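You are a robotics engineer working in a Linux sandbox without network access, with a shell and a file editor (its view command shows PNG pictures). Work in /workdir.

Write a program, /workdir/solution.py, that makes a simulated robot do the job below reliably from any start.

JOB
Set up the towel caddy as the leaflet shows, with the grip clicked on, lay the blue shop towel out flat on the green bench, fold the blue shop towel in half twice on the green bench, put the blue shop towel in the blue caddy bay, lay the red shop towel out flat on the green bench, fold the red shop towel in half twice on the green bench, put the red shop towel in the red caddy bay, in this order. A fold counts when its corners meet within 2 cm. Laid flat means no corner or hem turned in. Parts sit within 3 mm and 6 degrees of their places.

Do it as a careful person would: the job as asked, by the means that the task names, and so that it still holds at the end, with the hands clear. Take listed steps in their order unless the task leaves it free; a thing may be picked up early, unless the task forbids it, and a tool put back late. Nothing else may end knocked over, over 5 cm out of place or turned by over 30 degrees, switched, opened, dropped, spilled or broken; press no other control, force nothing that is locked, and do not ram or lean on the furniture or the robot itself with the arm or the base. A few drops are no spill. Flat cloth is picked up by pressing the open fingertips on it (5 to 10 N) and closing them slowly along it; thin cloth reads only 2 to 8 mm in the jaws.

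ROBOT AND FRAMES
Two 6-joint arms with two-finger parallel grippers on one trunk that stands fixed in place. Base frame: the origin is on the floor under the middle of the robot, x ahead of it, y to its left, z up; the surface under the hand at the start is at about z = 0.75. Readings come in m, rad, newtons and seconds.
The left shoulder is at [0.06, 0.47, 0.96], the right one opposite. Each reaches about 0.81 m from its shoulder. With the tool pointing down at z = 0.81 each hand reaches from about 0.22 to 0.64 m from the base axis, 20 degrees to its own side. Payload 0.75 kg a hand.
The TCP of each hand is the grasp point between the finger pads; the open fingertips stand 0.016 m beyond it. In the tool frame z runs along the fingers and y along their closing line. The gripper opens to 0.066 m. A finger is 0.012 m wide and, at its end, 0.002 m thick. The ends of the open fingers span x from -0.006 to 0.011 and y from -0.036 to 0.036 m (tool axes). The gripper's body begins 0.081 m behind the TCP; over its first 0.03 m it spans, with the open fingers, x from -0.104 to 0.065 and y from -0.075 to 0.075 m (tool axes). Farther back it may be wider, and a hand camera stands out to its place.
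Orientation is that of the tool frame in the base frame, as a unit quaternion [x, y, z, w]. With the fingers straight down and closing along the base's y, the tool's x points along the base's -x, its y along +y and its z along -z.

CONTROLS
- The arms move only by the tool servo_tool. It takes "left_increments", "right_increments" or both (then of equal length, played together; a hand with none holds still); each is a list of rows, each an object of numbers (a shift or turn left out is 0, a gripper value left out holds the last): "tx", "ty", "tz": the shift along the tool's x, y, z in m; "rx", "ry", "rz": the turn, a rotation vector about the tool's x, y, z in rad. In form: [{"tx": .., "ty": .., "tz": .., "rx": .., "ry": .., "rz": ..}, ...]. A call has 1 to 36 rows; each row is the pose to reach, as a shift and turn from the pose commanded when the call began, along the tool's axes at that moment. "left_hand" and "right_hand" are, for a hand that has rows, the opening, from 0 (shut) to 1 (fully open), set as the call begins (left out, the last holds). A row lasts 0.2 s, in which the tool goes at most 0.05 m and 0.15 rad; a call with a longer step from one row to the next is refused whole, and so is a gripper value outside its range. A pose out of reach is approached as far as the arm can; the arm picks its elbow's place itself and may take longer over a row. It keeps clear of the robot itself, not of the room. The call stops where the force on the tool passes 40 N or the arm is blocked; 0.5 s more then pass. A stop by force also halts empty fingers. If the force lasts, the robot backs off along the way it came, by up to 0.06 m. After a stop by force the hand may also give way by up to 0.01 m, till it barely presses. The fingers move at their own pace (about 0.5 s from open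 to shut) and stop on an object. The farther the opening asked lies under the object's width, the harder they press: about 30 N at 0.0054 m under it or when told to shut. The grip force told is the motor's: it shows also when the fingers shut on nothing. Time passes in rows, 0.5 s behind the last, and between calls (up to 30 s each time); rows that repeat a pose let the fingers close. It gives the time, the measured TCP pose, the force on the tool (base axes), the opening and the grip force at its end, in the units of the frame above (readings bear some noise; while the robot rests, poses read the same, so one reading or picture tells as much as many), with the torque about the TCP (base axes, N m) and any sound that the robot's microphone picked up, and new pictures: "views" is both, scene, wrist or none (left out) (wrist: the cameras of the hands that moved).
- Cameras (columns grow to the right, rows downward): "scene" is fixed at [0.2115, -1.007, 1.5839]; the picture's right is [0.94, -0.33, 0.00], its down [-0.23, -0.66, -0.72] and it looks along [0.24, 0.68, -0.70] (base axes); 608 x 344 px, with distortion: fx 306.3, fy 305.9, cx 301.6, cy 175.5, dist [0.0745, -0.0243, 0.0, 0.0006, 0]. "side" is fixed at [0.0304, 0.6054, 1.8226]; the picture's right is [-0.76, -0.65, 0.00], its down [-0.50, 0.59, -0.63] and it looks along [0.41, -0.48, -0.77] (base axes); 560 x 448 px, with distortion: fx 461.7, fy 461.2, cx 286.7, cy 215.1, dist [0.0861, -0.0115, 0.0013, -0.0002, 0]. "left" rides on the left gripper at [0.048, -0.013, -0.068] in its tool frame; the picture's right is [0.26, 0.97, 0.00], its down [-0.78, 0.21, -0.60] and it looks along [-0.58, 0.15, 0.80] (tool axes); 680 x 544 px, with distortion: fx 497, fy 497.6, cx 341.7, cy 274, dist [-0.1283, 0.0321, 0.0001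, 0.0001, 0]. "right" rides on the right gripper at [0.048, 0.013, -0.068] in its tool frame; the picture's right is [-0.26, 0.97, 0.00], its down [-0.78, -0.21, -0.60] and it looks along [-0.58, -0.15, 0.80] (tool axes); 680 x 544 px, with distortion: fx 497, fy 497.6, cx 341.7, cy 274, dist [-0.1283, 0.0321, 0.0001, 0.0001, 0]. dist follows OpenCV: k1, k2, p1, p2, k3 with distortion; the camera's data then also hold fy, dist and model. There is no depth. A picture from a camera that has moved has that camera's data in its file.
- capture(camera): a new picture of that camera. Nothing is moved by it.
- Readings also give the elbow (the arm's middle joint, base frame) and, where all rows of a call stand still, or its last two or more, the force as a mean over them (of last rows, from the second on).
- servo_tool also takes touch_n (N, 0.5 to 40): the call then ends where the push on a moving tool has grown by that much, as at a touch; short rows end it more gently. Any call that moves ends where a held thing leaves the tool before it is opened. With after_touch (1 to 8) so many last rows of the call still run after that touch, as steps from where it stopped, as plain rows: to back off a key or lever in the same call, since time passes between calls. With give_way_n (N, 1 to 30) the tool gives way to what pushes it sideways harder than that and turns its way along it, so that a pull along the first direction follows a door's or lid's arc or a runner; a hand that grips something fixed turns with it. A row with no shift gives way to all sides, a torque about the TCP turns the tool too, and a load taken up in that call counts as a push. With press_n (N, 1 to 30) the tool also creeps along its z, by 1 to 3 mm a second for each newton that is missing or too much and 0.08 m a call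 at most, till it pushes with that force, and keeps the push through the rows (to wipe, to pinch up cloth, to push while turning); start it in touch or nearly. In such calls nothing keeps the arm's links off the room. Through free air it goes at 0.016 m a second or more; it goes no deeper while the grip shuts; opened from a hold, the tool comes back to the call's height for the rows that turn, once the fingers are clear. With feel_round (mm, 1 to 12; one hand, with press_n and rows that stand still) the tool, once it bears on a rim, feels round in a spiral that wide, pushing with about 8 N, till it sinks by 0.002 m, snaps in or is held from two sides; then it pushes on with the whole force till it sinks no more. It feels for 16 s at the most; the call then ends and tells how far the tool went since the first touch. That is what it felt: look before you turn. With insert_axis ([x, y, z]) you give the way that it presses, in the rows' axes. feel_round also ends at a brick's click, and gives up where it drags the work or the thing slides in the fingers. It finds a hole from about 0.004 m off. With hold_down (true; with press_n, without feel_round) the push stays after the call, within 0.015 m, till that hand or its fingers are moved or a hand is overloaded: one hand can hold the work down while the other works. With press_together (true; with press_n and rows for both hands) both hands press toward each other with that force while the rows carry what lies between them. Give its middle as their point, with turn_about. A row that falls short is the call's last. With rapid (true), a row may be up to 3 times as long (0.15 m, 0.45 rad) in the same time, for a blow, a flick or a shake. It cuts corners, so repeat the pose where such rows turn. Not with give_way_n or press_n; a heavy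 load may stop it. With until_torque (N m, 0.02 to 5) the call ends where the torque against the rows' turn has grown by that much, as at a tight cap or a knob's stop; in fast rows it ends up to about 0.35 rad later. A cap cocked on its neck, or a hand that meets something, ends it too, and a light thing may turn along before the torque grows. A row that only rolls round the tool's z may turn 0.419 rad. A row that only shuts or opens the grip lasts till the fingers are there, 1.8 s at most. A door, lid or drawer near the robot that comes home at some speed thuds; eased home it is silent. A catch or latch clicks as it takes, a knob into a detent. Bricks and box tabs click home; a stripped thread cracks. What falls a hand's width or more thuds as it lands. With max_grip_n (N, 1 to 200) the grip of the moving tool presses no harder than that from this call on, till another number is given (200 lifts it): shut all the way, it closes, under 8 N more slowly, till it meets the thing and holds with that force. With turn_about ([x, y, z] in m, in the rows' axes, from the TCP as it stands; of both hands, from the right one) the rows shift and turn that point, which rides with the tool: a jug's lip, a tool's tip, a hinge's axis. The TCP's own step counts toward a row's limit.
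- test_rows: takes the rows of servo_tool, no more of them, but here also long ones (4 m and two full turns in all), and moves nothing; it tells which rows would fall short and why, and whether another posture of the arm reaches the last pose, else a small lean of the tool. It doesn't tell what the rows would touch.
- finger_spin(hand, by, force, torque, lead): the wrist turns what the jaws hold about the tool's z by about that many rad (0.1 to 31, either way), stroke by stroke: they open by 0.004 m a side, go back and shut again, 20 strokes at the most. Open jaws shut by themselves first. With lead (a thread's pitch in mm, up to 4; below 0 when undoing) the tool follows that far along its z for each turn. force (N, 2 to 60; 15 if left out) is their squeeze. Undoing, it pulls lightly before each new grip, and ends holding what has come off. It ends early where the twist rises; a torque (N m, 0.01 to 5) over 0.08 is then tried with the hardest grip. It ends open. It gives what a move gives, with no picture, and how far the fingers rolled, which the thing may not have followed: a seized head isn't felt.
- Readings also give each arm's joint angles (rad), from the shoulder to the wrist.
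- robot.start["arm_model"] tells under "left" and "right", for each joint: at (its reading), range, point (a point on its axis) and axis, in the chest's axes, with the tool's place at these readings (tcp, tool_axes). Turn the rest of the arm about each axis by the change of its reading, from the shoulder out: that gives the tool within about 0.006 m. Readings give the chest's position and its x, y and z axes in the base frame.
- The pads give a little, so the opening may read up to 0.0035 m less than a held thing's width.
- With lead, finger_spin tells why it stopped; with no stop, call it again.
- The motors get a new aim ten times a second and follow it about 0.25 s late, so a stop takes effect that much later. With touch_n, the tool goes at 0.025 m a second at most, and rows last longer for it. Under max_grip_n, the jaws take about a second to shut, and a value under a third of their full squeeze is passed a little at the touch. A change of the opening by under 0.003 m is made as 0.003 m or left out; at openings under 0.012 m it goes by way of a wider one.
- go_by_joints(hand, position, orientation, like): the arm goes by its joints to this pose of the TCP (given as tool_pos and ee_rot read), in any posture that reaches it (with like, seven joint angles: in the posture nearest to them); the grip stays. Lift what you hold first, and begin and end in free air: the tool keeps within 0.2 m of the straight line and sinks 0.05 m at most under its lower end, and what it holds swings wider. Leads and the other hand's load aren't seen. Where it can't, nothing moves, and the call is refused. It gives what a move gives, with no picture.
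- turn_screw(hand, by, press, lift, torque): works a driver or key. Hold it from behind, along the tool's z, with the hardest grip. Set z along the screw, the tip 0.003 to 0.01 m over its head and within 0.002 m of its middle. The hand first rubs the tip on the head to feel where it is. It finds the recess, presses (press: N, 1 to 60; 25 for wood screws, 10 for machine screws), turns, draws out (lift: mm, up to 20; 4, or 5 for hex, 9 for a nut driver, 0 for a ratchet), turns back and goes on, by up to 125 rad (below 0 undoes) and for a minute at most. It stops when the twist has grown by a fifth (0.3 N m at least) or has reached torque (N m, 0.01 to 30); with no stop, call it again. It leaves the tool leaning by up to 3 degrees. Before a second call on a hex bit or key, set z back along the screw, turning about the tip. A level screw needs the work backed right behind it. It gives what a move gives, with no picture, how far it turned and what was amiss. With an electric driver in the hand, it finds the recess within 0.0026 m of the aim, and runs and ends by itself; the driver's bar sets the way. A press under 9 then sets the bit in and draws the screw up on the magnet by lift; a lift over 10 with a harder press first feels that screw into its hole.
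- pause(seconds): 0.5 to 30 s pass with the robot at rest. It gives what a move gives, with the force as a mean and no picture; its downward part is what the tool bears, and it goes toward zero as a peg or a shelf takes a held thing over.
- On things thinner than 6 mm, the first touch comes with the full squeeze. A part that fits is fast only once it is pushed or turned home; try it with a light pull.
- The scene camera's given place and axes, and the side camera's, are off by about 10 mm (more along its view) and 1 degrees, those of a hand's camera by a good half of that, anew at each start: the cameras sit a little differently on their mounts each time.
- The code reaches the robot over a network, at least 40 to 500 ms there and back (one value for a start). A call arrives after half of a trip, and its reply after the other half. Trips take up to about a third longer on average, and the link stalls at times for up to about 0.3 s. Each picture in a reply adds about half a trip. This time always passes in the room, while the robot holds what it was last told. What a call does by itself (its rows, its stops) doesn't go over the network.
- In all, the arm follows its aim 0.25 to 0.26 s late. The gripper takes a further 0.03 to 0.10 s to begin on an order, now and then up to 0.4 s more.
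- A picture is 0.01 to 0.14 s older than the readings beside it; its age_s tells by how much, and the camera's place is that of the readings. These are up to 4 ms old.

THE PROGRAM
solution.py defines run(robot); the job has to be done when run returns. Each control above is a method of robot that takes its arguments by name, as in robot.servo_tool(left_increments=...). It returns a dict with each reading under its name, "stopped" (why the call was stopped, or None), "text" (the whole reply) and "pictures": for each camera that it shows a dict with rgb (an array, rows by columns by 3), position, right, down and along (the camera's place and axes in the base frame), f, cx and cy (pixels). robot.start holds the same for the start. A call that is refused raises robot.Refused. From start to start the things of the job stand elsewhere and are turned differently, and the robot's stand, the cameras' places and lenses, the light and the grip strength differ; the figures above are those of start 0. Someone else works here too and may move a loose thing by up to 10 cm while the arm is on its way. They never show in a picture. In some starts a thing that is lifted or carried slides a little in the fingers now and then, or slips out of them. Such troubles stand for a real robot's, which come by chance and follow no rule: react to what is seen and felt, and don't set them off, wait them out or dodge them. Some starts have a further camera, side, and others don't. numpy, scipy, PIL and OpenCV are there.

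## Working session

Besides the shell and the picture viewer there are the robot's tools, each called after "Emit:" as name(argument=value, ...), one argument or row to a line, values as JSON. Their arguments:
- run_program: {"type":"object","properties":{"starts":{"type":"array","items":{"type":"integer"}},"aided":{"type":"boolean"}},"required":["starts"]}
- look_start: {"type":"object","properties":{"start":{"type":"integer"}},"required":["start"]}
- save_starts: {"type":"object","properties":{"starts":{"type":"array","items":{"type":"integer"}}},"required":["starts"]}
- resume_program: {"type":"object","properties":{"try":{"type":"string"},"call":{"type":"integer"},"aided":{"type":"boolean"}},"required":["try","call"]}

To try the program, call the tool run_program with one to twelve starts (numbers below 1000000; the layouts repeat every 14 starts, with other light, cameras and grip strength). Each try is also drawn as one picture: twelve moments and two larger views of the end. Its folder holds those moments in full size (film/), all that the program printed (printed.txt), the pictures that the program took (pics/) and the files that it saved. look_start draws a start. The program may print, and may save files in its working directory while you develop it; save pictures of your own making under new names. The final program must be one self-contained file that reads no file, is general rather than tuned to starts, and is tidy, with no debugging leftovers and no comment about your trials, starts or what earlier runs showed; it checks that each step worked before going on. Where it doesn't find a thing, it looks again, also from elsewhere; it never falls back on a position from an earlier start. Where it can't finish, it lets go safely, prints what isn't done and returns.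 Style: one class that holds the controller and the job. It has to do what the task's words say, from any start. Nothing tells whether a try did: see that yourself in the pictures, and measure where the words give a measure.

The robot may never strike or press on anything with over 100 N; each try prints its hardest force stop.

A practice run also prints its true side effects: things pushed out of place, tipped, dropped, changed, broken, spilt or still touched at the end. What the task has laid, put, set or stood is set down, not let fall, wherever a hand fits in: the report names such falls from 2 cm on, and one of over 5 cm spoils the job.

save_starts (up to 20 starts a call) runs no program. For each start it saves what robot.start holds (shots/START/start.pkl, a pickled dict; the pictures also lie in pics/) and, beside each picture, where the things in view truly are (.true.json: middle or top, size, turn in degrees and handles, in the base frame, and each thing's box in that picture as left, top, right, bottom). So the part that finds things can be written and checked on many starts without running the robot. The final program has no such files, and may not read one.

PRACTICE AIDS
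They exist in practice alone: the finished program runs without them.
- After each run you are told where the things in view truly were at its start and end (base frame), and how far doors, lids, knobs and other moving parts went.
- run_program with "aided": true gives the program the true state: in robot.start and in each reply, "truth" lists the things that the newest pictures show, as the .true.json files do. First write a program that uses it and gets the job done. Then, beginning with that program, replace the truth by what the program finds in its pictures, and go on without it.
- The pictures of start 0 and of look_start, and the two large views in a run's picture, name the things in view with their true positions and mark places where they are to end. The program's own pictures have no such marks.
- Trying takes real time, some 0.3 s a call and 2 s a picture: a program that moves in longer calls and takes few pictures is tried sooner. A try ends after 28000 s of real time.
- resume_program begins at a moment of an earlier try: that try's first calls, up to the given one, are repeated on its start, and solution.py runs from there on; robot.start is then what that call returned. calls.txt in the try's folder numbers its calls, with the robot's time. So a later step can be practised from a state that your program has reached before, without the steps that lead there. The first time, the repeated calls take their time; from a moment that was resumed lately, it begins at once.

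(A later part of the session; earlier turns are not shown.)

View /workdir/v/a.png

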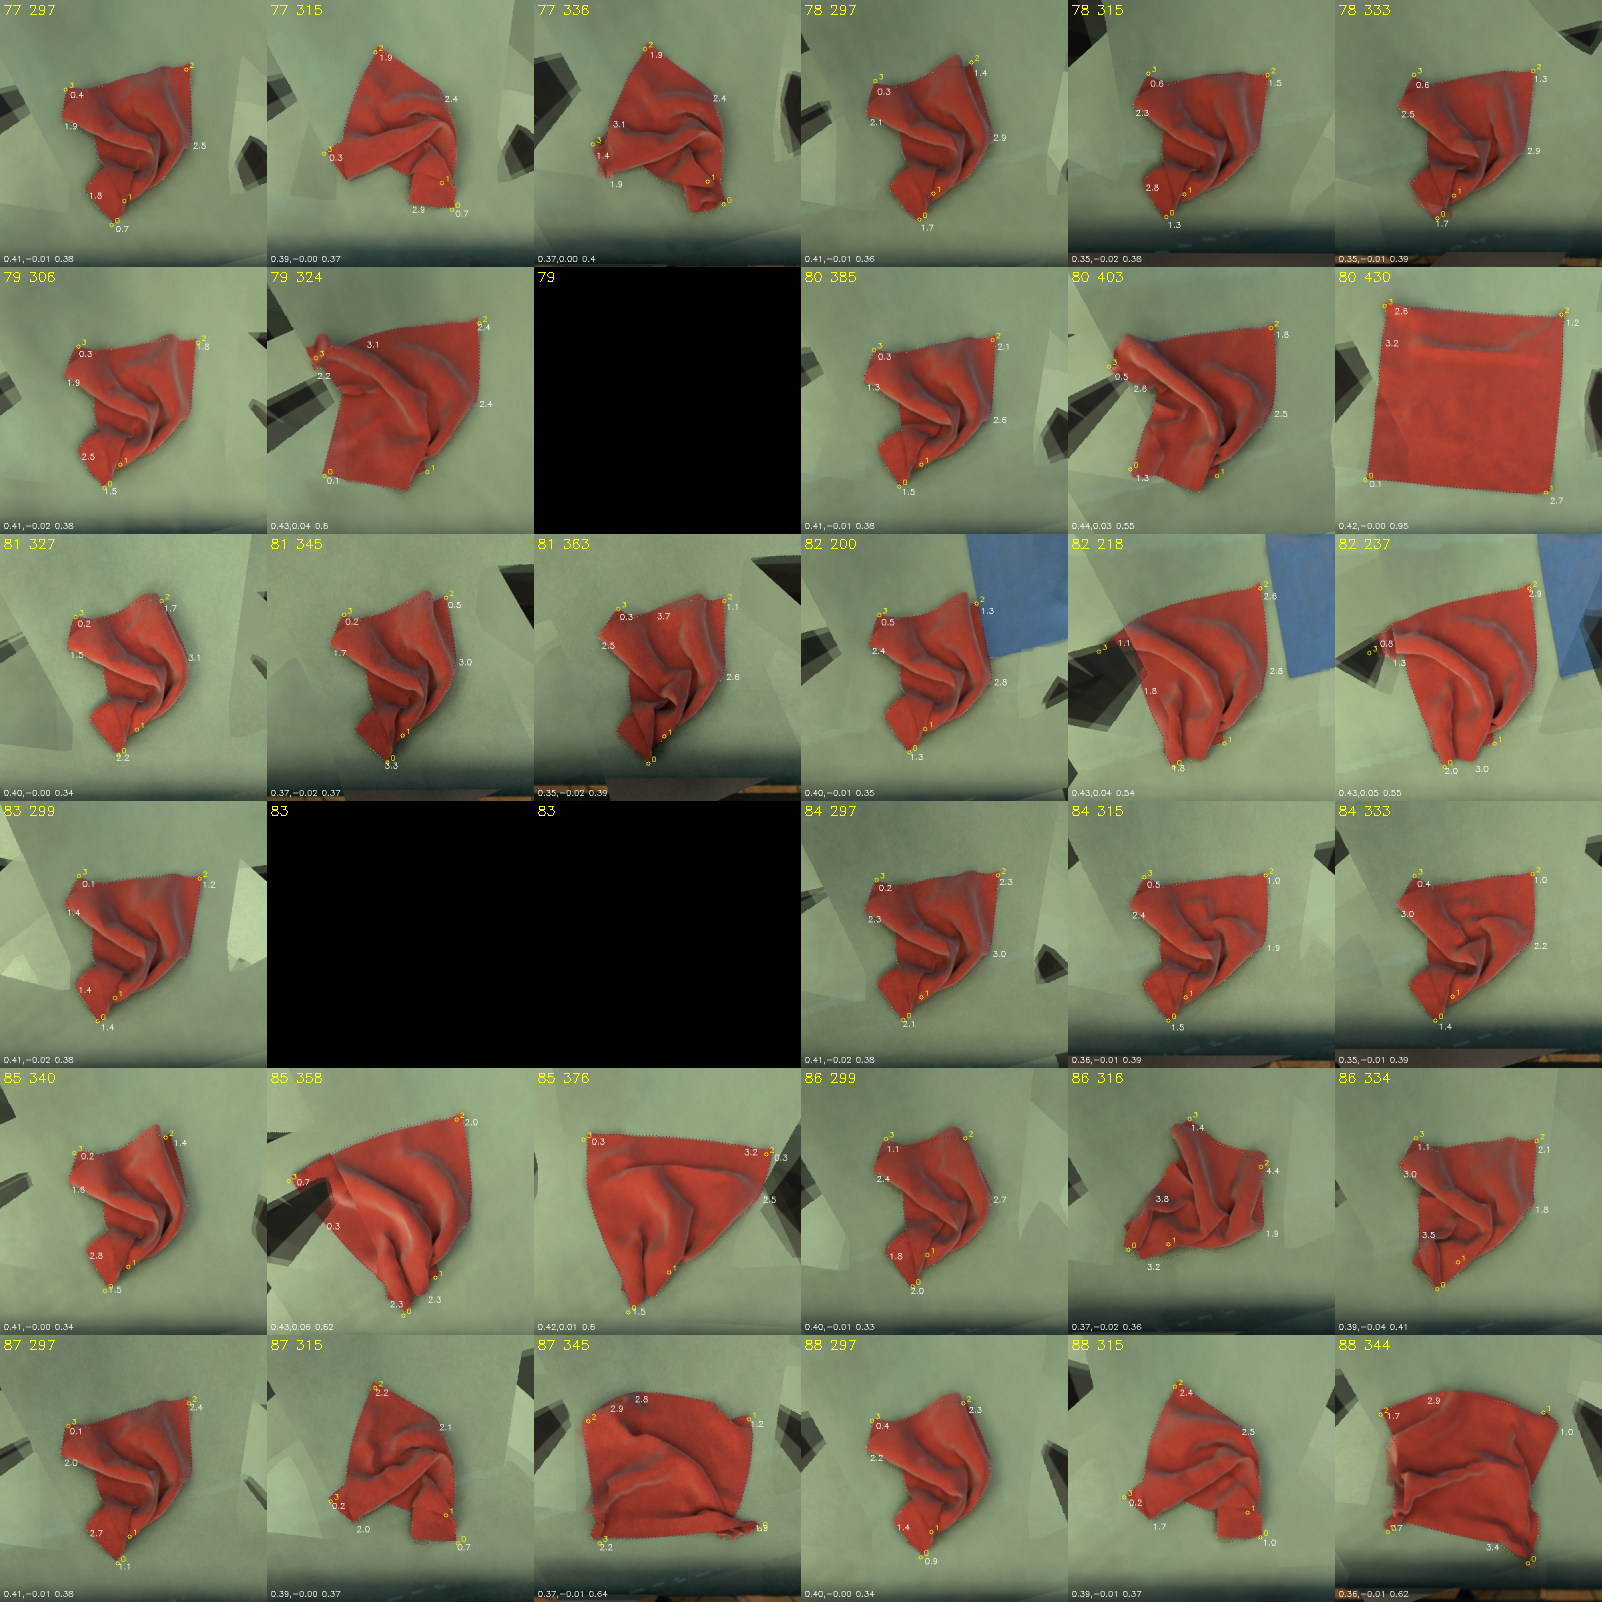

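```bash
cd /workdir && wc -l src/*.py && cat src/p0_head.py && cat src/p1_init.py
```

```text
  187 src/p0_head.py
   77 src/p1_init.py
  184 src/p2_motion.py
  199 src/p3_vision.py
  115 src/p4_calib.py
  306 src/p5_caddy.py
  127 src/p6_towel_vision.py
  523 src/p7_towel.py
 1718 total
"""Sets up the towel caddy, then flattens, folds and stows the two shop towels.

World coordinates are the robot's base frame. The caddy's frame has its origin on the bench
under the caddy's middle, u along the caddy toward the RED bay, v to the left and z up.
A pose is a pair (position, rotation matrix).
"""
import itertools
from types import SimpleNamespace

import cv2
import numpy as np
from scipy import ndimage
from scipy.optimize import least_squares
from scipy.spatial.transform import Rotation

HANDS = ("left", "right")
UP = np.array([0.0, 0.0, 1.0])
BENCH_Z = 0.75
JAW = 0.066                      # full opening
FINGERTIP = np.array([0.0039, 0.0, 0.0155])
PAD = FINGERTIP - [0, 0, 0.006]  # where a held part pivots

# Arm: the six live joints among the seven readings, and how stiffly their motors hold (N m/rad).
JOINTS = [0, 1, 3, 4, 5, 6]
STIFFNESS = np.array([80.0, 135.0, 200.0, 30.0, 60.0, 12.0])
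ROW_TIME, ROW_SHIFT, ROW_TURN, MAX_ROWS = 0.2, 0.049, 0.147, 36

# Where the hands wait, and their views of the caddy for calibration: the TCP's offset from the
# caddy's middle (m), then yaw, pitch and roll (degrees).
PARKED = {"left": (0.27, 0.40, 1.05), "right": (0.27, -0.45, 1.08)}
CADDY_VIEWS = {
    "right": [(0.04, -0.08, 0.21, 85, 12, 10), (0.01, -0.08, 0.22, 70, -5, 35), (-0.09, 0.12, 0.25, 70, -40, -35),
              (-0.18, 0.04, 0.19, 5, 35, 10), (-0.09, 0.23, 0.20, -30, 30, -35), (-0.01, 0.14, 0.19, -55, 0, -35),
              (0.06, -0.03, 0.34, -110, -40, -25), (-0.14, -0.01, 0.24, -105, -35, 40)],
    "left": [(0.03, 0.48, 0.22, -120, 40, 35), (-0.10, 0.46, 0.38, -125, 10, 50), (-0.15, 0.33, 0.29, -120, -25, 40),
             (-0.01, 0.39, 0.19, -60, 40, -50), (-0.13, 0.27, 0.27, 0, -35, -50), (-0.13, 0.38, 0.24, 0, -10, -50)]}

# How far the joints' zeros, the camera's place and turn and the shoulder's place and tilt may be off.
CALIBRATION_SPREAD = [0.015] * 3 + [0.06, 0.04, 0.04] + [0.01] * 3 + [0.015] * 3 + [0.005, 0.005, 0.002] + [0.006] * 2

# The caddy, in its own frame.
CADDY_U, CADDY_V, RIM, FLOOR = 0.206, 0.101, 0.045, 0.006
LABELS = {"red": 0.094, "blue": -0.100}
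SPARE_SLOT = (0.190, 0.0, FLOOR)

# Looks at the caddy: the place (u, v), the camera's distance and the hand's yaw and pitch (degrees).
SURVEYS = [[(0.10, 0, 0.30, 0, -5), (-0.04, 0, 0.30, 0, -50), (-0.10, 0, 0.28, 0, -28)],
           [(0.08, 0, 0.33, 90, -20), (-0.08, 0, 0.33, 90, -20), (0, 0, 0.33, -80, -20), (0.16, 0, 0.25, 0, -15)],
           [(0, 0, 0.36, 0, -30), (-0.1, 0.2, 0.33, 0, -25), (0.12, 0.2, 0.33, 0, -10), (-0.1, -0.17, 0.3, 0, -25),
            (0.1, -0.17, 0.3, 0, -10)]]
STANDING = [0.01, 0.01, 0.0002, 0.002, 0.002, 0.1]      # how far a standing part may be from a guess

# The parts, in the leaflet's order. Each is a plate across the caddy with its origin in the middle of
# its foot: half of its outline (v, z), its thickness and how its edges are rounded. hold is the height
# of the fingertips on it and entry its height over the seat where it first meets the caddy. It goes in
# leaning toward +u or -u, so that one edge catches while it slides in from beside its place.
CLIP = dict(outline=[(0.025, 0), (0.025, 0.040)], thick=0.015, rounded=0.0005, hold=0.029, by_ends=True,
            entry=0.030, notch=0.008, feel=2, push=8)
DIVIDER = SimpleNamespace(
    name="divider", colour="brown", outline=[(0.094, 0), (0.094, 0.039), (0.045, 0.060), (0.030, 0.060), (0.030, 0.072)],
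    thick=0.008, rounded=0.0, hold=0.050, by_ends=False, pitch=0.0, seat=(0, 0, FLOOR), pause=0.05, entry=0.039,
    notch=0.0, lean=0.26, beside=-0.0025, feel=4, push=4, view=(0.0, 0, 0.27, 0, 5))
GRIP = SimpleNamespace(
    name="grip", colour="grey", outline=[(0.042, 0), (0.042, 0.026)], thick=0.020, rounded=0.003, hold=0.010,
    by_ends=False, pitch=0.0, seat=(0, 0, 0.066), pause=0.0, entry=0.012, notch=0.0, lean=-0.26, beside=-0.003,
    feel=4, push=28, view=(0.02, 0, 0.27, 0, 5))
PARTS = [DIVIDER, GRIP,
         SimpleNamespace(name="red clip", colour="red", pitch=0.1, seat=(0.203, 0, 0.015), pause=-0.17, lean=-0.26,
                         beside=-0.003, view=(0.15, 0, 0.22, 0, 0), **CLIP),
         SimpleNamespace(name="blue clip", colour="blue", pitch=-0.3, seat=(-0.203, 0, 0.015), pause=0.0, lean=0.26,
                         beside=0.003, view=(-0.15, 0, 0.22, 170, 0), **CLIP)]

# The towels: their side, and the middle of the place where they are laid out and folded.
SIDE = 0.276
WORK = np.array([0.405, -0.015, BENCH_Z])
TOWEL_PLACES = [(0.40, 0.25), WORK[:2], (0.62, 0.05), (0.62, 0.38), (0.28, 0.42), (0.40, -0.38)]
TOWEL_VIEWS = [("right", (0.3, -0.45)), ("left", (0.3, 0.45)), ("left", (-0.5, 0.0))]
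INSET = 0.011                    # from a towel's side to the hand on its hem

# Ways of held cloth, along the direction in which it is laid. A hem: its run from the middle of the work
# place and its height. A towel that hangs from its middle, for each fold: run and height as shares of the
# hanging length. LEANS is how far the fingers trail there, so that both halves land alike.
LIFT = [(-0.075, 0.22), (-0.135, 0.31), (-0.17, 0.30)]
LAY = [(-0.17, 0.27), (-0.12, 0.25), (-0.06, 0.22), (0.0, 0.16), (0.055, 0.085), (0.095, 0.035), (0.135, 0.006)]
DRAPES = [[(0.0, 1.2), (0.16, 1.06), (0.56, 0.97), (0.97, 0.85), (1.33, 0.63), (1.69, 0.33), (1.97, 0.06)],
          [(0.0, 1.27), (0.19, 1.12), (0.67, 1.01), (1.25, 0.87), (1.63, 0.65), (1.97, 0.35), (2.2, 0.07)]]
LEANS = np.array([0.8, 0.8, 0.8, 0.7, 0.5, 0.25, 0.1])
TUNE = SimpleNamespace(bites=(0.040, 0.066), insets=(0.020, 0.020), way=1, lean=1.0, shift=0.0,
                       scoop=0.054, tilt=0.05, force=4, release=0.6, steps=14, passes=3, redo=False, until=3,
                       edge=0.005, direct=False, inset=0.011, flip=1, lift=0.10)

# Where a folded towel waits beside the caddy (v), the way of its spine from there over the caddy's side
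# into the bay (v, z), and the looks at the bays.
STAGE = 0.225
STOW = [(0.185, 0.03), (0.15, 0.058), (0.10, 0.064), (0.06, 0.058), (0.025, 0.042), (-0.003, 0.024), (-0.026, 0.013)]
BAY_VIEWS = {colour: [(u, 0, 0.33, 90, -35), (u, 0, 0.33, -135, -35)] for colour, u in LABELS.items()}


class JobError(Exception):
    """A step could not be finished."""


def turn(vector):
    """Rotation matrix of a rotation vector."""
    return cv2.Rodrigues(np.asarray(vector, float))[0]


def turn_of(matrix):
    """Rotation vector of a rotation matrix."""
    return Rotation.from_matrix(matrix).as_rotvec()


def unit(vector):
    vector = np.asarray(vector, float)
    return vector / (np.linalg.norm(vector, axis=-1, keepdims=True) + 1e-12)


def wrap(angle):
    return (angle + np.pi) % (2 * np.pi) - np.pi


def heading(angle):
    return np.array([np.cos(angle), np.sin(angle), 0.0])


def bearing(vector):
    return float(np.arctan2(vector[1], vector[0]))


def at(point, height):
    """The point above the bench at this height."""
    return np.array([point[0], point[1], BENCH_Z + height])


def hand_down(yaw, pitch=0.0, roll=0.0):
    """Fingers down, the camera looking toward yaw; pitch leans them ahead, roll to the left."""
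    return turn([0, 0, yaw]) @ turn([0, -pitch, 0]) @ turn([roll, 0, 0]) @ np.diag([-1.0, 1.0, -1.0])


def fingertips_at(point, rotation):
    """The tool's pose that puts the fingertips at the point."""
    return np.asarray(point, float) - rotation @ FINGERTIP, rotation


def fingertips_of(pose):
    return pose[0] + pose[1] @ FINGERTIP


def fingertips_over(point, rotation, height=0.0):
    """The tool's pose with the fingertips over the point and their lowest corner at this height."""
    return fingertips_at(at(point, height + 0.005 * abs(rotation[2, 0])), rotation)


def body_of(pose):
    """The corners of a box round the gripper's body."""
    return pose[0] + np.array(list(itertools.product((-0.105, 0.07), (-0.075, 0.075), (-0.081, -0.14)))) @ pose[1].T


def placed(u=0.0, v=0.0, z=0.0):
    return np.array([u, v, z], float), np.eye(3)


def raised(pose, height):
    return pose[0] + height * UP, pose[1]


def compose(a, b):
    return a[0] + a[1] @ b[0], a[1] @ b[1]


def invert(a):
    return -a[1].T @ a[0], a[1].T


def blend(a, b, share):
    return a[0] + share * (b[0] - a[0]), turn(share * turn_of(b[1] @ a[1].T)) @ a[1]


def nudge(pose, step):
    """The pose shifted and turned in place by a six-vector in the outer frame."""
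    return pose[0] + step[:3], turn(step[3:]) @ pose[1]


def gap(a, b):
    """The six-vector that nudges pose a into pose b."""
    return np.r_[b[0] - a[0], turn_of(b[1] @ a[1].T)]


def project(view, camera, points):
    """Pixels of points, for the view's lens at this camera pose."""
    local = (np.reshape(points, (-1, 3)) - camera[0]) @ camera[1]
    x, y = local[:, :2].T / np.maximum(local[:, 2], 1e-3)
    r2 = np.minimum(x * x + y * y, 2.0)
    k1, k2, p1, p2 = view.dist[:4]
    radial = 1 + k1 * r2 + k2 * r2 * r2
    bent = np.c_[x * radial + 2 * p1 * x * y + p2 * (r2 + 2 * x * x),
                 y * radial + p1 * (r2 + 2 * y * y) + 2 * p2 * x * y]
    return bent * view.lens.diagonal()[:2] + view.lens[:2, 2]


def rays(view, pixels):
    """World directions of pixels."""
    flat = cv2.undistortPoints(np.reshape(pixels, (-1, 1, 2)).astype(float), view.lens, view.dist)[:, 0]
    return np.c_[flat, np.ones(len(flat))] @ view.camera[1].T


def on_level(view, pixels, height):
    """Where pixels lie if they are at this height over the bench."""
    way = rays(view, pixels)
    return view.camera[0] + way * ((BENCH_Z + height - view.camera[0][2]) / way[:, 2:])


def sample(image, pixels):
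    """The values of an image or a mask at pixels (a two-dimensional array of them), zero outside."""
    pixels = pixels.astype(np.float32)
    values = cv2.remap(image, pixels[..., 0], pixels[..., 1], cv2.INTER_LINEAR, borderValue=0)
    return values / np.float32(255 if image.ndim == 2 else 1)


def grid(low, high, step, height=0.0):
    """Points over the bench: rows run along x, columns along y."""
    x, y = np.meshgrid(np.arange(low[0], high[0], step), np.arange(low[1], high[1], step), indexing="ij")
    return np.dstack([x, y, np.full_like(x, BENCH_Z + height)])


def pixels_of(view, points):
    """The pixels of a grid of world points; those behind the camera lie far outside."""
    pixels = project(view, view.camera, points).reshape(*points.shape[:-1], 2)
    local = (points - view.camera[0]) @ view.camera[1]
    pixels[np.linalg.norm(local[..., :2], axis=-1) > 1.3 * local[..., 2]] = -100
    return pixels


def chroma(rgb, blur=0.8):
    """Log red/green, log blue/green and brightness."""
    image = cv2.GaussianBlur(rgb.astype(np.float32), (0, 0), blur) + 2
    return np.log(image[..., 0] / image[..., 1]), np.log(image[..., 2] / image[..., 1]), image.max(2)


def edge(start, end, outward, inside, outside, spacing=0.004):
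    """A straight edge of a model, between two kinds of colour."""
    start, end = np.array(start, float), np.array(end, float)
    length = np.linalg.norm(end - start)
    along = np.linspace(0.0015, length - 0.0015, max(3, int(length / spacing)))
    return SimpleNamespace(points=start + along[:, None] * unit(end - start), tangent=unit(end - start),
                           outward=np.array(outward, float), inside=inside, outside=outside)


class TowelJob:
    """The controller of both arms and the job they do."""

    def __init__(self, robot):
        self.robot = robot
        self.state = robot.start
        self.arms = {hand: self.make_arm(hand) for hand in HANDS}
        for hand, arm in self.arms.items():
            picture = robot.start["pictures"][hand]
            arm.command = arm.goal = self.read_pose(hand)
            arm.mount = arm.read_mount = compose(invert(arm.goal), self.read_camera(picture))
            arm.gains = self.white_balance(picture["rgb"])
        self.caddy = self.held = None
        self.laid = heading(0.0)         # toward the edge by which the towel was last laid down
        self.chance = np.random.default_rng(0)
```

```bash
cd /workdir && cat src/p7_towel.py | head -420
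```

```text
    # -------------------------------------------------------------- handling a towel

    def can_work(self, hand, pose):
        """Whether the hand can be at this pose near the bench, clear of the room and of the robot's body."""
        return self.clear_of_room(pose) and body_of(pose)[:, 0].min() > 0.165 and self.posture(hand, pose) is not None

    def holds_cloth(self, hand):
        return 0.0009 < self.width(hand) < 0.02

    def approach(self, towel, poses, opening):
        """Brings the hands over their poses, by way of a look. Tells whether the towel is still as it was."""
        middle = np.mean([pose[0] for pose in poses.values()], 0)
        for hand in HANDS:
            if hand not in poses:
                self.park(hand)
        for hand, pose in poses.items():
            self.jump(hand, (pose[0] + 0.08 * UP + 0.02 * unit(pose[0] - middle), pose[1]))
        self.move({hand: raised(pose, 0.07) for hand, pose in poses.items()}, grip=dict.fromkeys(poses, opening))
        return all(self.unmoved(towel, self.look(hand), fingertips_of(pose)) for hand, pose in poses.items())

    def touch_down(self, poses, force):
        """Lowers the fingertips onto the cloth at the poses and presses them on it."""
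        self.move({hand: raised(pose, 0.025) for hand, pose in poses.items()})
        push = np.outer([0, 0, 0, 0.4, 0.8, 1], -force * UP)
        self.follow({hand: [raised(pose, z) for z in (0.016, 0.007, 0.002, 0, 0, 0)] for hand, pose in poses.items()},
                    forces=dict.fromkeys(poses, push))

    def let_go(self, hands, opening=0.45):
        """Opens the hands by stages and lifts them off the cloth."""
        self.follow({hand: [self.arms[hand].goal] * 3 for hand in hands}, grip=dict.fromkeys(hands, opening))
        self.follow({hand: [raised(self.arms[hand].goal, z) for z in (0.005, 0.01)] for hand in hands})
        self.move({hand: [self.arms[hand].goal[0] + z * UP for z in (0.005, 0.08)] for hand in hands}, speed=0.1,
                  grip=dict.fromkeys(hands, 1.0))

    def slide_towel(self, towel, point, goal, angle):
        """Slides the towel under two fingertips so that it turns by the angle and its point comes to the goal.

        Returns it as it then lies.
        """
        depth = ndimage.distance_transform_edt(towel.inner)
        deep = towel.points[depth > 0.6 * depth.max()]
        middle = at(deep[np.argmin(np.linalg.norm(deep - towel.centre, axis=1))], 0)
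        axis = bearing(np.linalg.eigh(np.cov(towel.points[towel.inner][:, :2].T))[1][:, 1])
        end, options = goal + turn(angle * UP) @ (middle - point), []

        def least_leaning(hand, yaw, share):
            poses = (fingertips_over(middle + share * (end - middle), hand_down(yaw + share * angle, pitch), 0.002)
                     for pitch in (0, 0.12, -0.12, 0.24, -0.24, 0.36, -0.36))
            return next((pose for pose in poses if self.can_work(hand, pose) and self.can_work(hand, raised(pose, 0.1))), None)

        for hand, yaw in itertools.product(HANDS, axis + np.arange(8) * np.pi / 4):
            path = list(itertools.takewhile(bool, (least_leaning(hand, yaw, k / 12) for k in range(13))))
            rolls = np.array([self.posture(hand, pose)[5] for pose in path])
            path = path[:min([len(path), *(np.flatnonzero(np.abs(np.diff(rolls)) > 1) + 1)])]
            if len(path) > 1:
                awkward = 0.9 * np.cos(yaw - axis) ** 2 + 0.1 * np.abs(rolls).max() + 10 * max(1 + pose[1][2, 2] for pose in path)
                options.append((len(path) - awkward, hand, path))
        if not options:
            return towel
        _, hand, path = max(options, key=lambda option: option[0])
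        if self.approach(towel, {hand: path[0]}, 1.0):
            self.move({hand: raised(path[0], 0.03)})
            for level in (0.018, 0.012, 0.006, 0.0):
                self.follow({hand: [raised(path[0], level)] * 2}, forces={hand: -2 * UP})
                height = self.pose(hand)[0][2] - path[0][0][2]
                if height > level + 0.001:
                    break
            self.log("slide", hand, len(path), np.degrees(angle), level, height)
            self.move({hand: [raised(pose, max(level, height - 0.001)) for pose in path]}, speed=0.1, rest=1,
                      forces={hand: -3 * UP})
            self.move({hand: self.pose(hand)[0] + 0.09 * UP})
            self.laid = turn(angle * (len(path) - 1) / 12 * UP) @ self.laid
        return self.find_towel(towel.colour, fingertips_of(self.pose(hand)))

    @staticmethod
    def grip_pose(grip, inside=0.0, height=0.0, tilt=0.0):
        """The tool's pose with its fingertips this far inward of the grip's point; tilt points them inward."""
        rotation = turn(tilt * np.cross(grip.inward, UP)) @ hand_down(bearing(grip.along), grip.pitch)
        return fingertips_over(grip.point + inside * grip.inward, rotation, grip.point[2] - BENCH_Z + height)

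    def plan_grips(self, spots, least=0.0, sweep=0.0):
        """Grips at spots, given for each hand as a point, the way the hand faces and the way into the cloth.

        Each hand leans as little as it may. None if the hands cannot be there together.
        """
        choices = [[grip for pitch in np.arange(least, 0.76, 0.05)
                    for grip in [SimpleNamespace(point=point, along=along, inward=inward, pitch=pitch)]
                    if all(self.can_work(hand, self.grip_pose(grip, *off)) for off in itertools.product({0, -sweep}, (0, 0.09)))]
                   for hand, (point, along, inward) in spots.items()]
        ways = np.array([heading(angle) for angle in np.arange(0, np.pi, 0.2)]).T
        for grips in sorted(itertools.product(*choices), key=lambda grips: sum(grip.pitch ** 2 for grip in grips)):
            spans = [body_of(self.grip_pose(grip)) @ ways for grip in grips]
            if len(grips) == 1 or (spans[0].min(0) - spans[1].max(0)).max() > 0.005:
                return dict(zip(spots, grips))
        return None

    def plan_tow(self, routes):
        """The poses of shut fingertips that press on the cloth along routes of points, as far as they can go."""
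        def spot(hand, point, swivel):
            shoulder = self.arms[hand].points[1]
            along = heading(bearing(point - shoulder) - np.sign(shoulder[1]) * swivel)
            return point + 0.005 * along, along, np.cross(UP, along)

        best = []
        for swivels in itertools.product((0.4, 0.0, 0.8), repeat=len(routes)):
            plans = (self.plan_grips({hand: spot(hand, *stop) for hand, *stop in zip(routes, stops, swivels)}, 0.25)
                     for stops in zip(*routes.values()) if min(stop[0] for stop in stops) > 0.26)
            best = max(best, list(itertools.takewhile(bool, plans)), key=len)
            if len(best) == min(map(len, routes.values())):
                break
        return {hand: [self.grip_pose(plan[hand]) for plan in best] for hand in routes} if len(best) > 1 else None

    def tow(self, towel, paths):
        """Draws the cloth along the bench under the fingertips; that leaves no crease. Returns the towel as it then lies."""
        poses, place = {hand: path[0] for hand, path in paths.items()}, towel.centre
        if self.approach(towel, poses, 0.0):
            self.touch_down(poses, 5)
            self.move({hand: path[1:] for hand, path in paths.items()}, speed=0.1, rest=1, forces=dict.fromkeys(paths, -5 * UP))
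            self.log("towed", [(gap(path[-1], self.pose(hand))[:3] * 1000, fingertips_of(path[-1]) * 1000) for hand, path in paths.items()])
            self.move({hand: self.pose(hand)[0] + 0.09 * UP for hand in paths})
            ends = np.mean([path[-1][0] for path in paths.values()], 0)
            place = ends + 0.08 * unit(towel.centre - ends)
        self.hold(list(paths), grip=dict.fromkeys(paths, 1.0))
        return self.find_towel(towel.colour, place)

    def pinch(self, towel, grips, bite, plies=1):
        """Pinches up so many plies at each grip. Tells whether every hand holds them and no more."""
        poses, hands = {hand: self.grip_pose(grip) for hand, grip in grips.items()}, list(grips)
        if not self.approach(towel, poses, bite / JAW):
            return False
        self.touch_down(poses, 7)
        if self.hold(hands, 2, grip=dict.fromkeys(hands, 0.0), max_grip_n=30):
            self.hold(hands, 2, grip=dict.fromkeys(hands, 0.0))
        thickest = 0.003 + 0.002 * plies
        jammed = [hand for hand in hands if self.width(hand) > thickest]
        if jammed and bite > 0.035:
            self.log("jammed", [self.width(hand) for hand in grips])
            self.hold(jammed, 2, grip=dict.fromkeys(jammed, 0.4))
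            self.hold(jammed, 2, grip=dict.fromkeys(jammed, 0.0))
        self.log("pinched", [(gap(poses[hand], self.pose(hand))[:3] * 1000, self.width(hand), grips[hand].pitch) for hand in grips])
        return all(self.holds_cloth(hand) and (self.width(hand) < thickest or plies > 1) for hand in hands)

    def sweep(self, grips, widths, tilt, force):
        """Takes the pressed fingers through these widths: the inner one stands still at the grip's point,
        and the outer one sweeps over the cloth."""
        def poses(width):
            return {hand: self.grip_pose(grip, -width / 2, -width / 2 * np.sin(tilt), tilt)
                    for hand, grip in grips.items()}

        self.touch_down(poses(widths[0]), force)
        for width in widths[1:]:
            self.follow({hand: [pose] for hand, pose in poses(width).items()}, forces=dict.fromkeys(grips, -force * UP),
                        grip=dict.fromkeys(grips, width / JAW * (width > 0.011)), max_grip_n=30)
        self.hold(list(grips), 2)
        self.log("swept", [(gap(poses(widths[-1])[hand], self.pose(hand))[:3] * 1000, self.width(hand)) for hand in grips])

    def carry(self, routes, speed):
        """Moves held cloth; after a stop it goes on to the routes' ends. Tells whether every hand still holds it."""
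        if self.move(routes, speed):
            self.move({hand: route[-1] for hand, route in routes.items()}, speed)
        return all(map(self.holds_cloth, routes))

    def choose_hem(self, towel, boldness):
        """The two corners that most likely end one hem, the left hand's first, and whether that hem is to be
        the far one (1) or the near one (-1). None if there are no such corners."""
        options = []
        for first, second in itertools.permutations(self.corners_of(towel)[:6], 2):
            side = self.side_of(towel, first.index, second.index)
            if 0.11 < side.span < SIDE + 0.015 and side.length < 1.1 * SIDE and max(first.doubt, second.doubt) < 3:
                way = 1 if side.outward[0] > -0.3 else -1
                doubt = (first.doubt + second.doubt + side.blur / 5 + 15 * side.bulge.max() - 33 * side.bulge.min()
                         + 0.3 * (1 - way * side.outward[0]) - 1.5 * side.span + boldness * self.chance.normal())
                options.append((doubt, (first, second)[::-way], way))
        options.sort(key=lambda option: option[0])
        self.log("pairs", [(o[0], o[1][0].point[:2], o[1][1].point[:2]) for o in options[:3]])
        return options[0][1:] if options else None

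    @staticmethod
    def spot_on_hem(corner, other, side):
        """Where fingers close across the hem just inside a corner: the point, the way along the hem and the way
        into the cloth. side tells which of the corner's legs leads to the other corner.

        A corner that is folded under the rest shows that hem as its other leg.
        """
        chord = bearing(other.point - corner.point)
        if corner.covered[side] > 0.015:
            along = corner.legs[-side]
            inward = -side * np.cross(UP, along)
            return corner.point + TUNE.edge * along + 0.009 * inward, along, inward
        along = heading(chord + np.clip(wrap(bearing(corner.legs[side]) - chord), -0.6, 0.6))
        point = corner.point + TUNE.inset * along
        along = heading(bearing(along) + np.clip(wrap(chord - bearing(along)), -0.35, 0.35))
        inward = side * np.cross(UP, along)
        return point + 0.012 * inward, along, inward

    def grips_on_hem(self, corners, way):
        """Grips at both ends of a hem, or None."""
        return self.plan_grips({hand: self.spot_on_hem(corner, other, side) for hand, corner, other, side
                                in zip(HANDS, corners, corners[::-1], (-way, way))}, 0.2)

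    def unfold_corner(self, towel, hand, corner, other, side):
        """Draws out a corner that is folded under the rest, till its hem runs straight to the other corner."""
        grips = self.plan_grips({hand: self.spot_on_hem(corner, other, side)})
        if not grips:
            return towel
        outward = unit(corner.point - other.point)
        if self.pinch(towel, grips, 0.031):
            end, facing = other.point + (SIDE - 0.012) * outward, hand_down(bearing(-outward), 0.2)
            self.carry({hand: [self.grip_pose(grips[hand], 0, 0.06)] + [fingertips_over(end - run * outward, facing, height)
                               for run, height in ((0.07, TUNE.lift), (0.03, 0.05), (0.0, 0.006))]}, 0.12)
        self.let_go([hand])
        return self.find_towel(towel.colour, towel.centre)

    def stretch(self, towel, corners, way):
        """Tows the corners apart till their hem lies straight between the arms.

        Returns the towel as it then lies and the hem's ends; those are None if the corners did not come along.
        """
        ends = [at((0.39 + 0.1 * way, WORK[1] + side * 0.127), 0) for side in (1, -1)]
        paths = self.plan_tow({hand: np.linspace(corner.point + 0.009 * corner.inward, end, 6)
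                               for hand, corner, end in zip(HANDS, corners, ends)})
        if not paths:
            return self.slide_towel(towel, towel.centre, WORK, 0.0), None
        towel = self.tow(towel, paths)
        tips = [int(np.argmax(towel.outline @ (0.6 * way, side, 0) - 0.5 * np.linalg.norm(towel.outline - end, axis=1)))
                for side, end in zip((1, -1), ends)]
        misses = np.linalg.norm(towel.outline[tips] - ends, axis=1)
        self.log("stretched", len(paths["left"]), misses * 1000, towel.outline[tips] * 1000)
        return towel, self.corners_of(towel, tips) if misses.max() < 0.05 else None

    def tease(self, towel, corners):
        """Draws out the first of these corners that a hand can reach. Returns the towel as it then lies."""
        for corner in corners:
            route = corner.point + np.outer([0.009, -0.02, -0.05], corner.inward)
            ahead = np.linalg.norm(towel.points - corner.point + 0.04 * corner.inward, axis=2) < 0.025
            if towel.ground[ahead].mean() > 0.85 and route[0][0] > 0.26:
                for hand in HANDS[::1 if corner.point[1] > WORK[1] else -1]:
                    paths = self.plan_tow({hand: route})
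                    if paths:
                        return self.tow(towel, paths)
        return towel

    def lay_out(self, grips, way):
        """Lifts the held hem till the towel hangs, draws it taut and lays it down away from the robot (way 1)
        or toward it (-1)."""
        def route(stops, half):
            pitch = 0.2 + 7 * max(0.0, 0.1 - half) * (len(grips) - 1)
            return {hand: [fingertips_over((x, WORK[1] + side * half),
                                           turn([0, -far * (way < 0), 0]) @ hand_down(-side * np.pi / 2, pitch + 0.5 * far),
                                           height)
                           for run, height in stops for x in [WORK[0] + way * run]
                           for far in [np.clip(x - 0.35, 0, 1) * (0.3 + 7 * height)]]
                    for hand in grips for side in [1 if hand == "left" else -1]}

        def half_span():
            tips = [fingertips_of(self.pose(hand)) for hand in grips]
            return np.linalg.norm(tips[0] - tips[-1]) / 2

        widest = (SIDE / 2 - TUNE.inset - 0.001) * (len(grips) - 1)
        half = min(half_span(), widest)
        start = {hand: self.pose(hand) for hand in grips}
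        if not self.carry({hand: [raised(pose, 0.07)] for hand, pose in start.items()}, 0.1):
            self.log("lost early", [self.width(hand) for hand in grips])
            self.move({hand: raised(pose, 0.006) for hand, pose in start.items()}, 0.1)
            return
        self.carry(route(LIFT[:1], half), 0.2)
        while half < widest and half - half_span() < 0.004:
            half = min(half + 0.006, widest)
            self.follow({hand: stops * 2 for hand, stops in route(LIFT[:1], half).items()})
            self.log("taut", half * 1000, half_span() * 1000)
        half = min(half, half_span() + 0.003)
        self.carry(route(LIFT[1:], half), 0.2)
        self.log("hanging", half * 1000, [self.width(hand) for hand in grips])
        self.hold(list(grips), 3)
        self.carry(route(LAY, half), 0.15)
        self.laid = way * heading(0.0)

    def grip_in_caddy(self, towel):
        """A grip in the middle of a towel that lies in or on the caddy, away from the walls. None if it lies clear."""
        u, v, _ = np.moveaxis(np.abs((towel.points - self.caddy[0]) @ self.caddy[1]), 2, 0)
        beyond = np.maximum(u - CADDY_U, v - CADDY_V)
        if (towel.inner & (beyond < -0.01)).sum() < 2500:
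            return None
        free = (beyond < -0.035) & (u > 0.08) | (beyond > 0.03)
        k = np.unravel_index(np.argmax(ndimage.distance_transform_edt(towel.inner) * free), free.shape)
        along, inward, _ = self.caddy[1].T
        return self.plan_grips({"right": (at(towel.points[k], (FLOOR + 0.002) * (beyond[k] < 0)), along, inward)})

    def spread(self, towel, boldness):
        """Takes the towel by a hem and lays it out, or does what makes that possible. Returns it as it then lies.

        boldness is how far chance may overrule the choice of the hem.
        """
        grips, way, plies = self.grip_in_caddy(towel), 1, 8
        if not grips:
            if np.linalg.norm(towel.centre - WORK) > 0.15:
                hem = self.choose_hem(towel, 0.0)
                angle = wrap(-np.pi / 2 - bearing(hem[0][1].point - hem[0][0].point)) if hem else 0.0
                towel = self.tease(towel, self.corners_of(towel)[:1])
                return self.slide_towel(towel, towel.centre, WORK - [0.015, 0, 0], np.clip(angle, -1.15, 1.15))
            hem = self.choose_hem(towel, boldness)
            if not hem:
                return self.tease(towel, self.chance.permutation(self.corners_of(towel)[:3]))
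            (left, right), way = hem
            for hand, corner, other, side in zip(HANDS, (left, right), (right, left), (-way, way)):
                if corner.covered[side] > 0.015 and not TUNE.direct:
                    return self.unfold_corner(towel, hand, corner, other, side)
            grips, plies = self.grips_on_hem((left, right), way), 1
            if not grips and towel.area < 0.04 and not boldness:
                angle = wrap(-np.pi / 2 - bearing(right.point - left.point))
                return self.slide_towel(towel, (left.point + right.point) / 2, WORK + [0.06 * way - 0.03, 0, 0], angle)
            if not grips:
                towel, corners = self.stretch(towel, (left, right), way)
                grips = corners and self.grips_on_hem(corners, way)
            if not grips:
                return towel
        place = towel.centre
        if self.pinch(towel, grips, 0.032, plies):
            self.lay_out(grips, way)
            place = WORK
        self.let_go(list(grips))
        return self.find_towel(towel.colour, place)

    def square_of(self, towel, width):
        """The towel's corners, from the far right one anticlockwise with a side of this width as the far one,
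        and the turn that would square it to the robot."""
        quad = self.quad_of(towel)
        sides = np.roll(quad.corners, -1, 0) - quad.corners
        angles = [wrap(np.pi / 2 - bearing(sides[k] - sides[k - 2])) for k in range(4)]
        far = min(range(4), key=lambda k: abs(angles[k]) + 9 * (abs(quad.sides[k] - width) > 0.06))
        return np.roll(quad.corners, -far, 0), angles[far]

    def smooth(self, towel, far):
        """Strokes the two near or far corners of the spread towel outward. Returns it as it then lies."""
        far_right, far_left, near_left, near_right = self.square_of(towel, SIDE)[0]
        pair, spots = (far_left, far_right) if far else (near_left, near_right), {}
        for hand, corner, other in zip(HANDS, pair, pair[::-1]):
            along = unit(other - corner)
            across = unit(towel.centre - corner - (towel.centre - corner) @ along * along)
            inward, along = np.cos(0.6) * across + np.sin(0.6) * along, np.cos(0.6) * along - np.sin(0.6) * across
            spots[hand] = (corner + 0.003 * along + 0.048 * inward, along, inward)
        grips = self.plan_grips(spots, 0.35 if far else 0.1, JAW / 2)
        self.log("smooth", grips and [grip.pitch for grip in grips.values()])
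        if grips and self.approach(towel, {hand: self.grip_pose(grip) for hand, grip in grips.items()}, 0.0):
            self.sweep(grips, np.linspace(0.004, 0.064, 6), -0.015, 3)
            self.move({hand: self.pose(hand)[0] + 0.08 * UP for hand in HANDS}, speed=0.15)
        return self.find_towel(towel.colour, towel.centre)

    def fold(self, towel, folds):
        """Folds the towel in half, or first slides it to where that can be done. Returns it as it then lies.

        Both hands pinch up its middle, so that the halves hang side by side, and draw them down onto the bench.
        """
        (far_right, far_left, near_left, near_right), angle = self.square_of(towel, SIDE / (folds + 1))
        way, spots = TUNE.way if folds else -np.sign(self.laid[0]), []
        if folds and self.laid @ heading(-angle) < 0:
            return self.slide_towel(towel, towel.centre, WORK, wrap(angle + np.pi))
        for side, far, near in ((-1, far_left, near_left), (1, far_right, near_right)):
            ahead = unit(far - near)
            inward = side * np.cross(UP, ahead)
            spot = (far + near) / 2 + 0.03 * inward
            before, behind, beside = (self.span_of(towel, spot, axis) for axis in (ahead, -ahead, -inward))
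            creased = -way * (2 * TUNE.shift if folds else np.clip(SIDE - before - behind, 0, 0.008))
            spots.append(spot + (before - behind + creased) / 2 * ahead + (TUNE.insets[folds] - beside) * inward)
            self.log("spans", before * 1000, behind * 1000, beside * 1000, spots[-1] * 1000)
        left, right = spots
        along = unit(right - left)
        ahead = np.cross(UP, along)
        grips = self.plan_grips({"left": (left, along, ahead), "right": (right, -along, ahead)}, 0.35)
        if not grips or abs(angle) > 0.4:
            return self.slide_towel(towel, towel.centre, WORK, angle)
        middle, length, place = (left + right) / 2, SIDE / 2 - 0.014 * (folds + 1), towel.centre
        square, start = turn((-np.pi / 2 - bearing(along)) * UP), 0.395 - way * 0.115
        stops = []
        for (run, height), most in zip(DRAPES[folds], LEANS * (TUNE.lean if folds else 1)):
            for lean in np.r_[most:0:-0.1, 0]:
                poses = {hand: fingertips_over((start + way * length * run, WORK[1], 0) + square @ (grip.point - middle),
                                               turn([0, way * lean, 0]) @ square @ self.grip_pose(grip)[1], length * height)
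                         for hand, grip in grips.items()}
                if all(self.can_work(hand, pose) for hand, pose in poses.items()):
                    break
            stops.append(poses)
        if self.pinch(towel, grips, TUNE.bites[folds], folds + 1):
            self.truth("pinched")
            self.carry({hand: [self.grip_pose(grip, 0, 0.06), self.grip_pose(grip, 0, DRAPES[folds][0][1] * length)]
                        for hand, grip in grips.items()}, 0.12)
            self.hold(HANDS, 2)
            self.truth("plumb")
            self.carry({hand: [stops[0][hand]] for hand in HANDS}, 0.12)
            self.hold(HANDS, 2)
            self.truth("hanging")
            self.carry({hand: [stop[hand] for stop in stops[1:]] for hand in HANDS}, 0.12)
            self.log("widths", [self.width(hand) for hand in HANDS])
            skew = (far_left + far_right - near_left - near_right) @ along
            self.log("skew", skew * 500)
            self.laid = way * heading(0.0 if folds else np.pi / 2 * np.sign(skew) * TUNE.flip)
            place = (start + way * (length * DRAPES[folds][-1][0] - SIDE / 4), WORK[1])
        self.let_go(HANDS, 0.25)
        return self.find_towel(towel.colour, place)

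    def stow(self, towel):
        """Scoops up the folded towel by its spine and draws it over the caddy's side into its bay, or first
        slides it to where that can be done. Returns it as it then lies, or None once it is in the bay."""
        self.park("left")
        self.survey(BAY_VIEWS[towel.colour][:1])
        corners, angle = self.square_of(towel, SIDE / 2)
        inward = min((heading(k * np.pi / 2 - angle) for k in range(4)), key=lambda way: way @ self.laid)
        stage = compose(self.caddy, placed(LABELS[towel.colour], STAGE))[0]
        angle = wrap(bearing(self.caddy[1][:, 1]) - bearing(inward))
        point = towel.centre + (TUNE.scoop - self.span_of(towel, towel.centre, -inward)) * inward
        grips = self.plan_grips({"right": (at(point, 0.003), np.cross(inward, UP), inward)}, 0.0, JAW / 2)
        self.log("stage", angle, (towel.centre - stage) * 1000, bool(grips))
        if not grips or abs(angle) > 0.2 or np.linalg.norm(towel.centre - stage) > 0.025:
            return self.slide_towel(towel, towel.centre, stage, angle)
        grip, wide = grips["right"], min(TUNE.scoop + 0.01, 0.064)
        if self.approach(towel, {"right": self.grip_pose(grip, -wide / 2)}, wide / JAW):
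            self.sweep(grips, np.linspace(wide, 0.01, 6), TUNE.tilt, TUNE.force)
            self.truth("scooped")
            if self.holds_cloth("right"):
```

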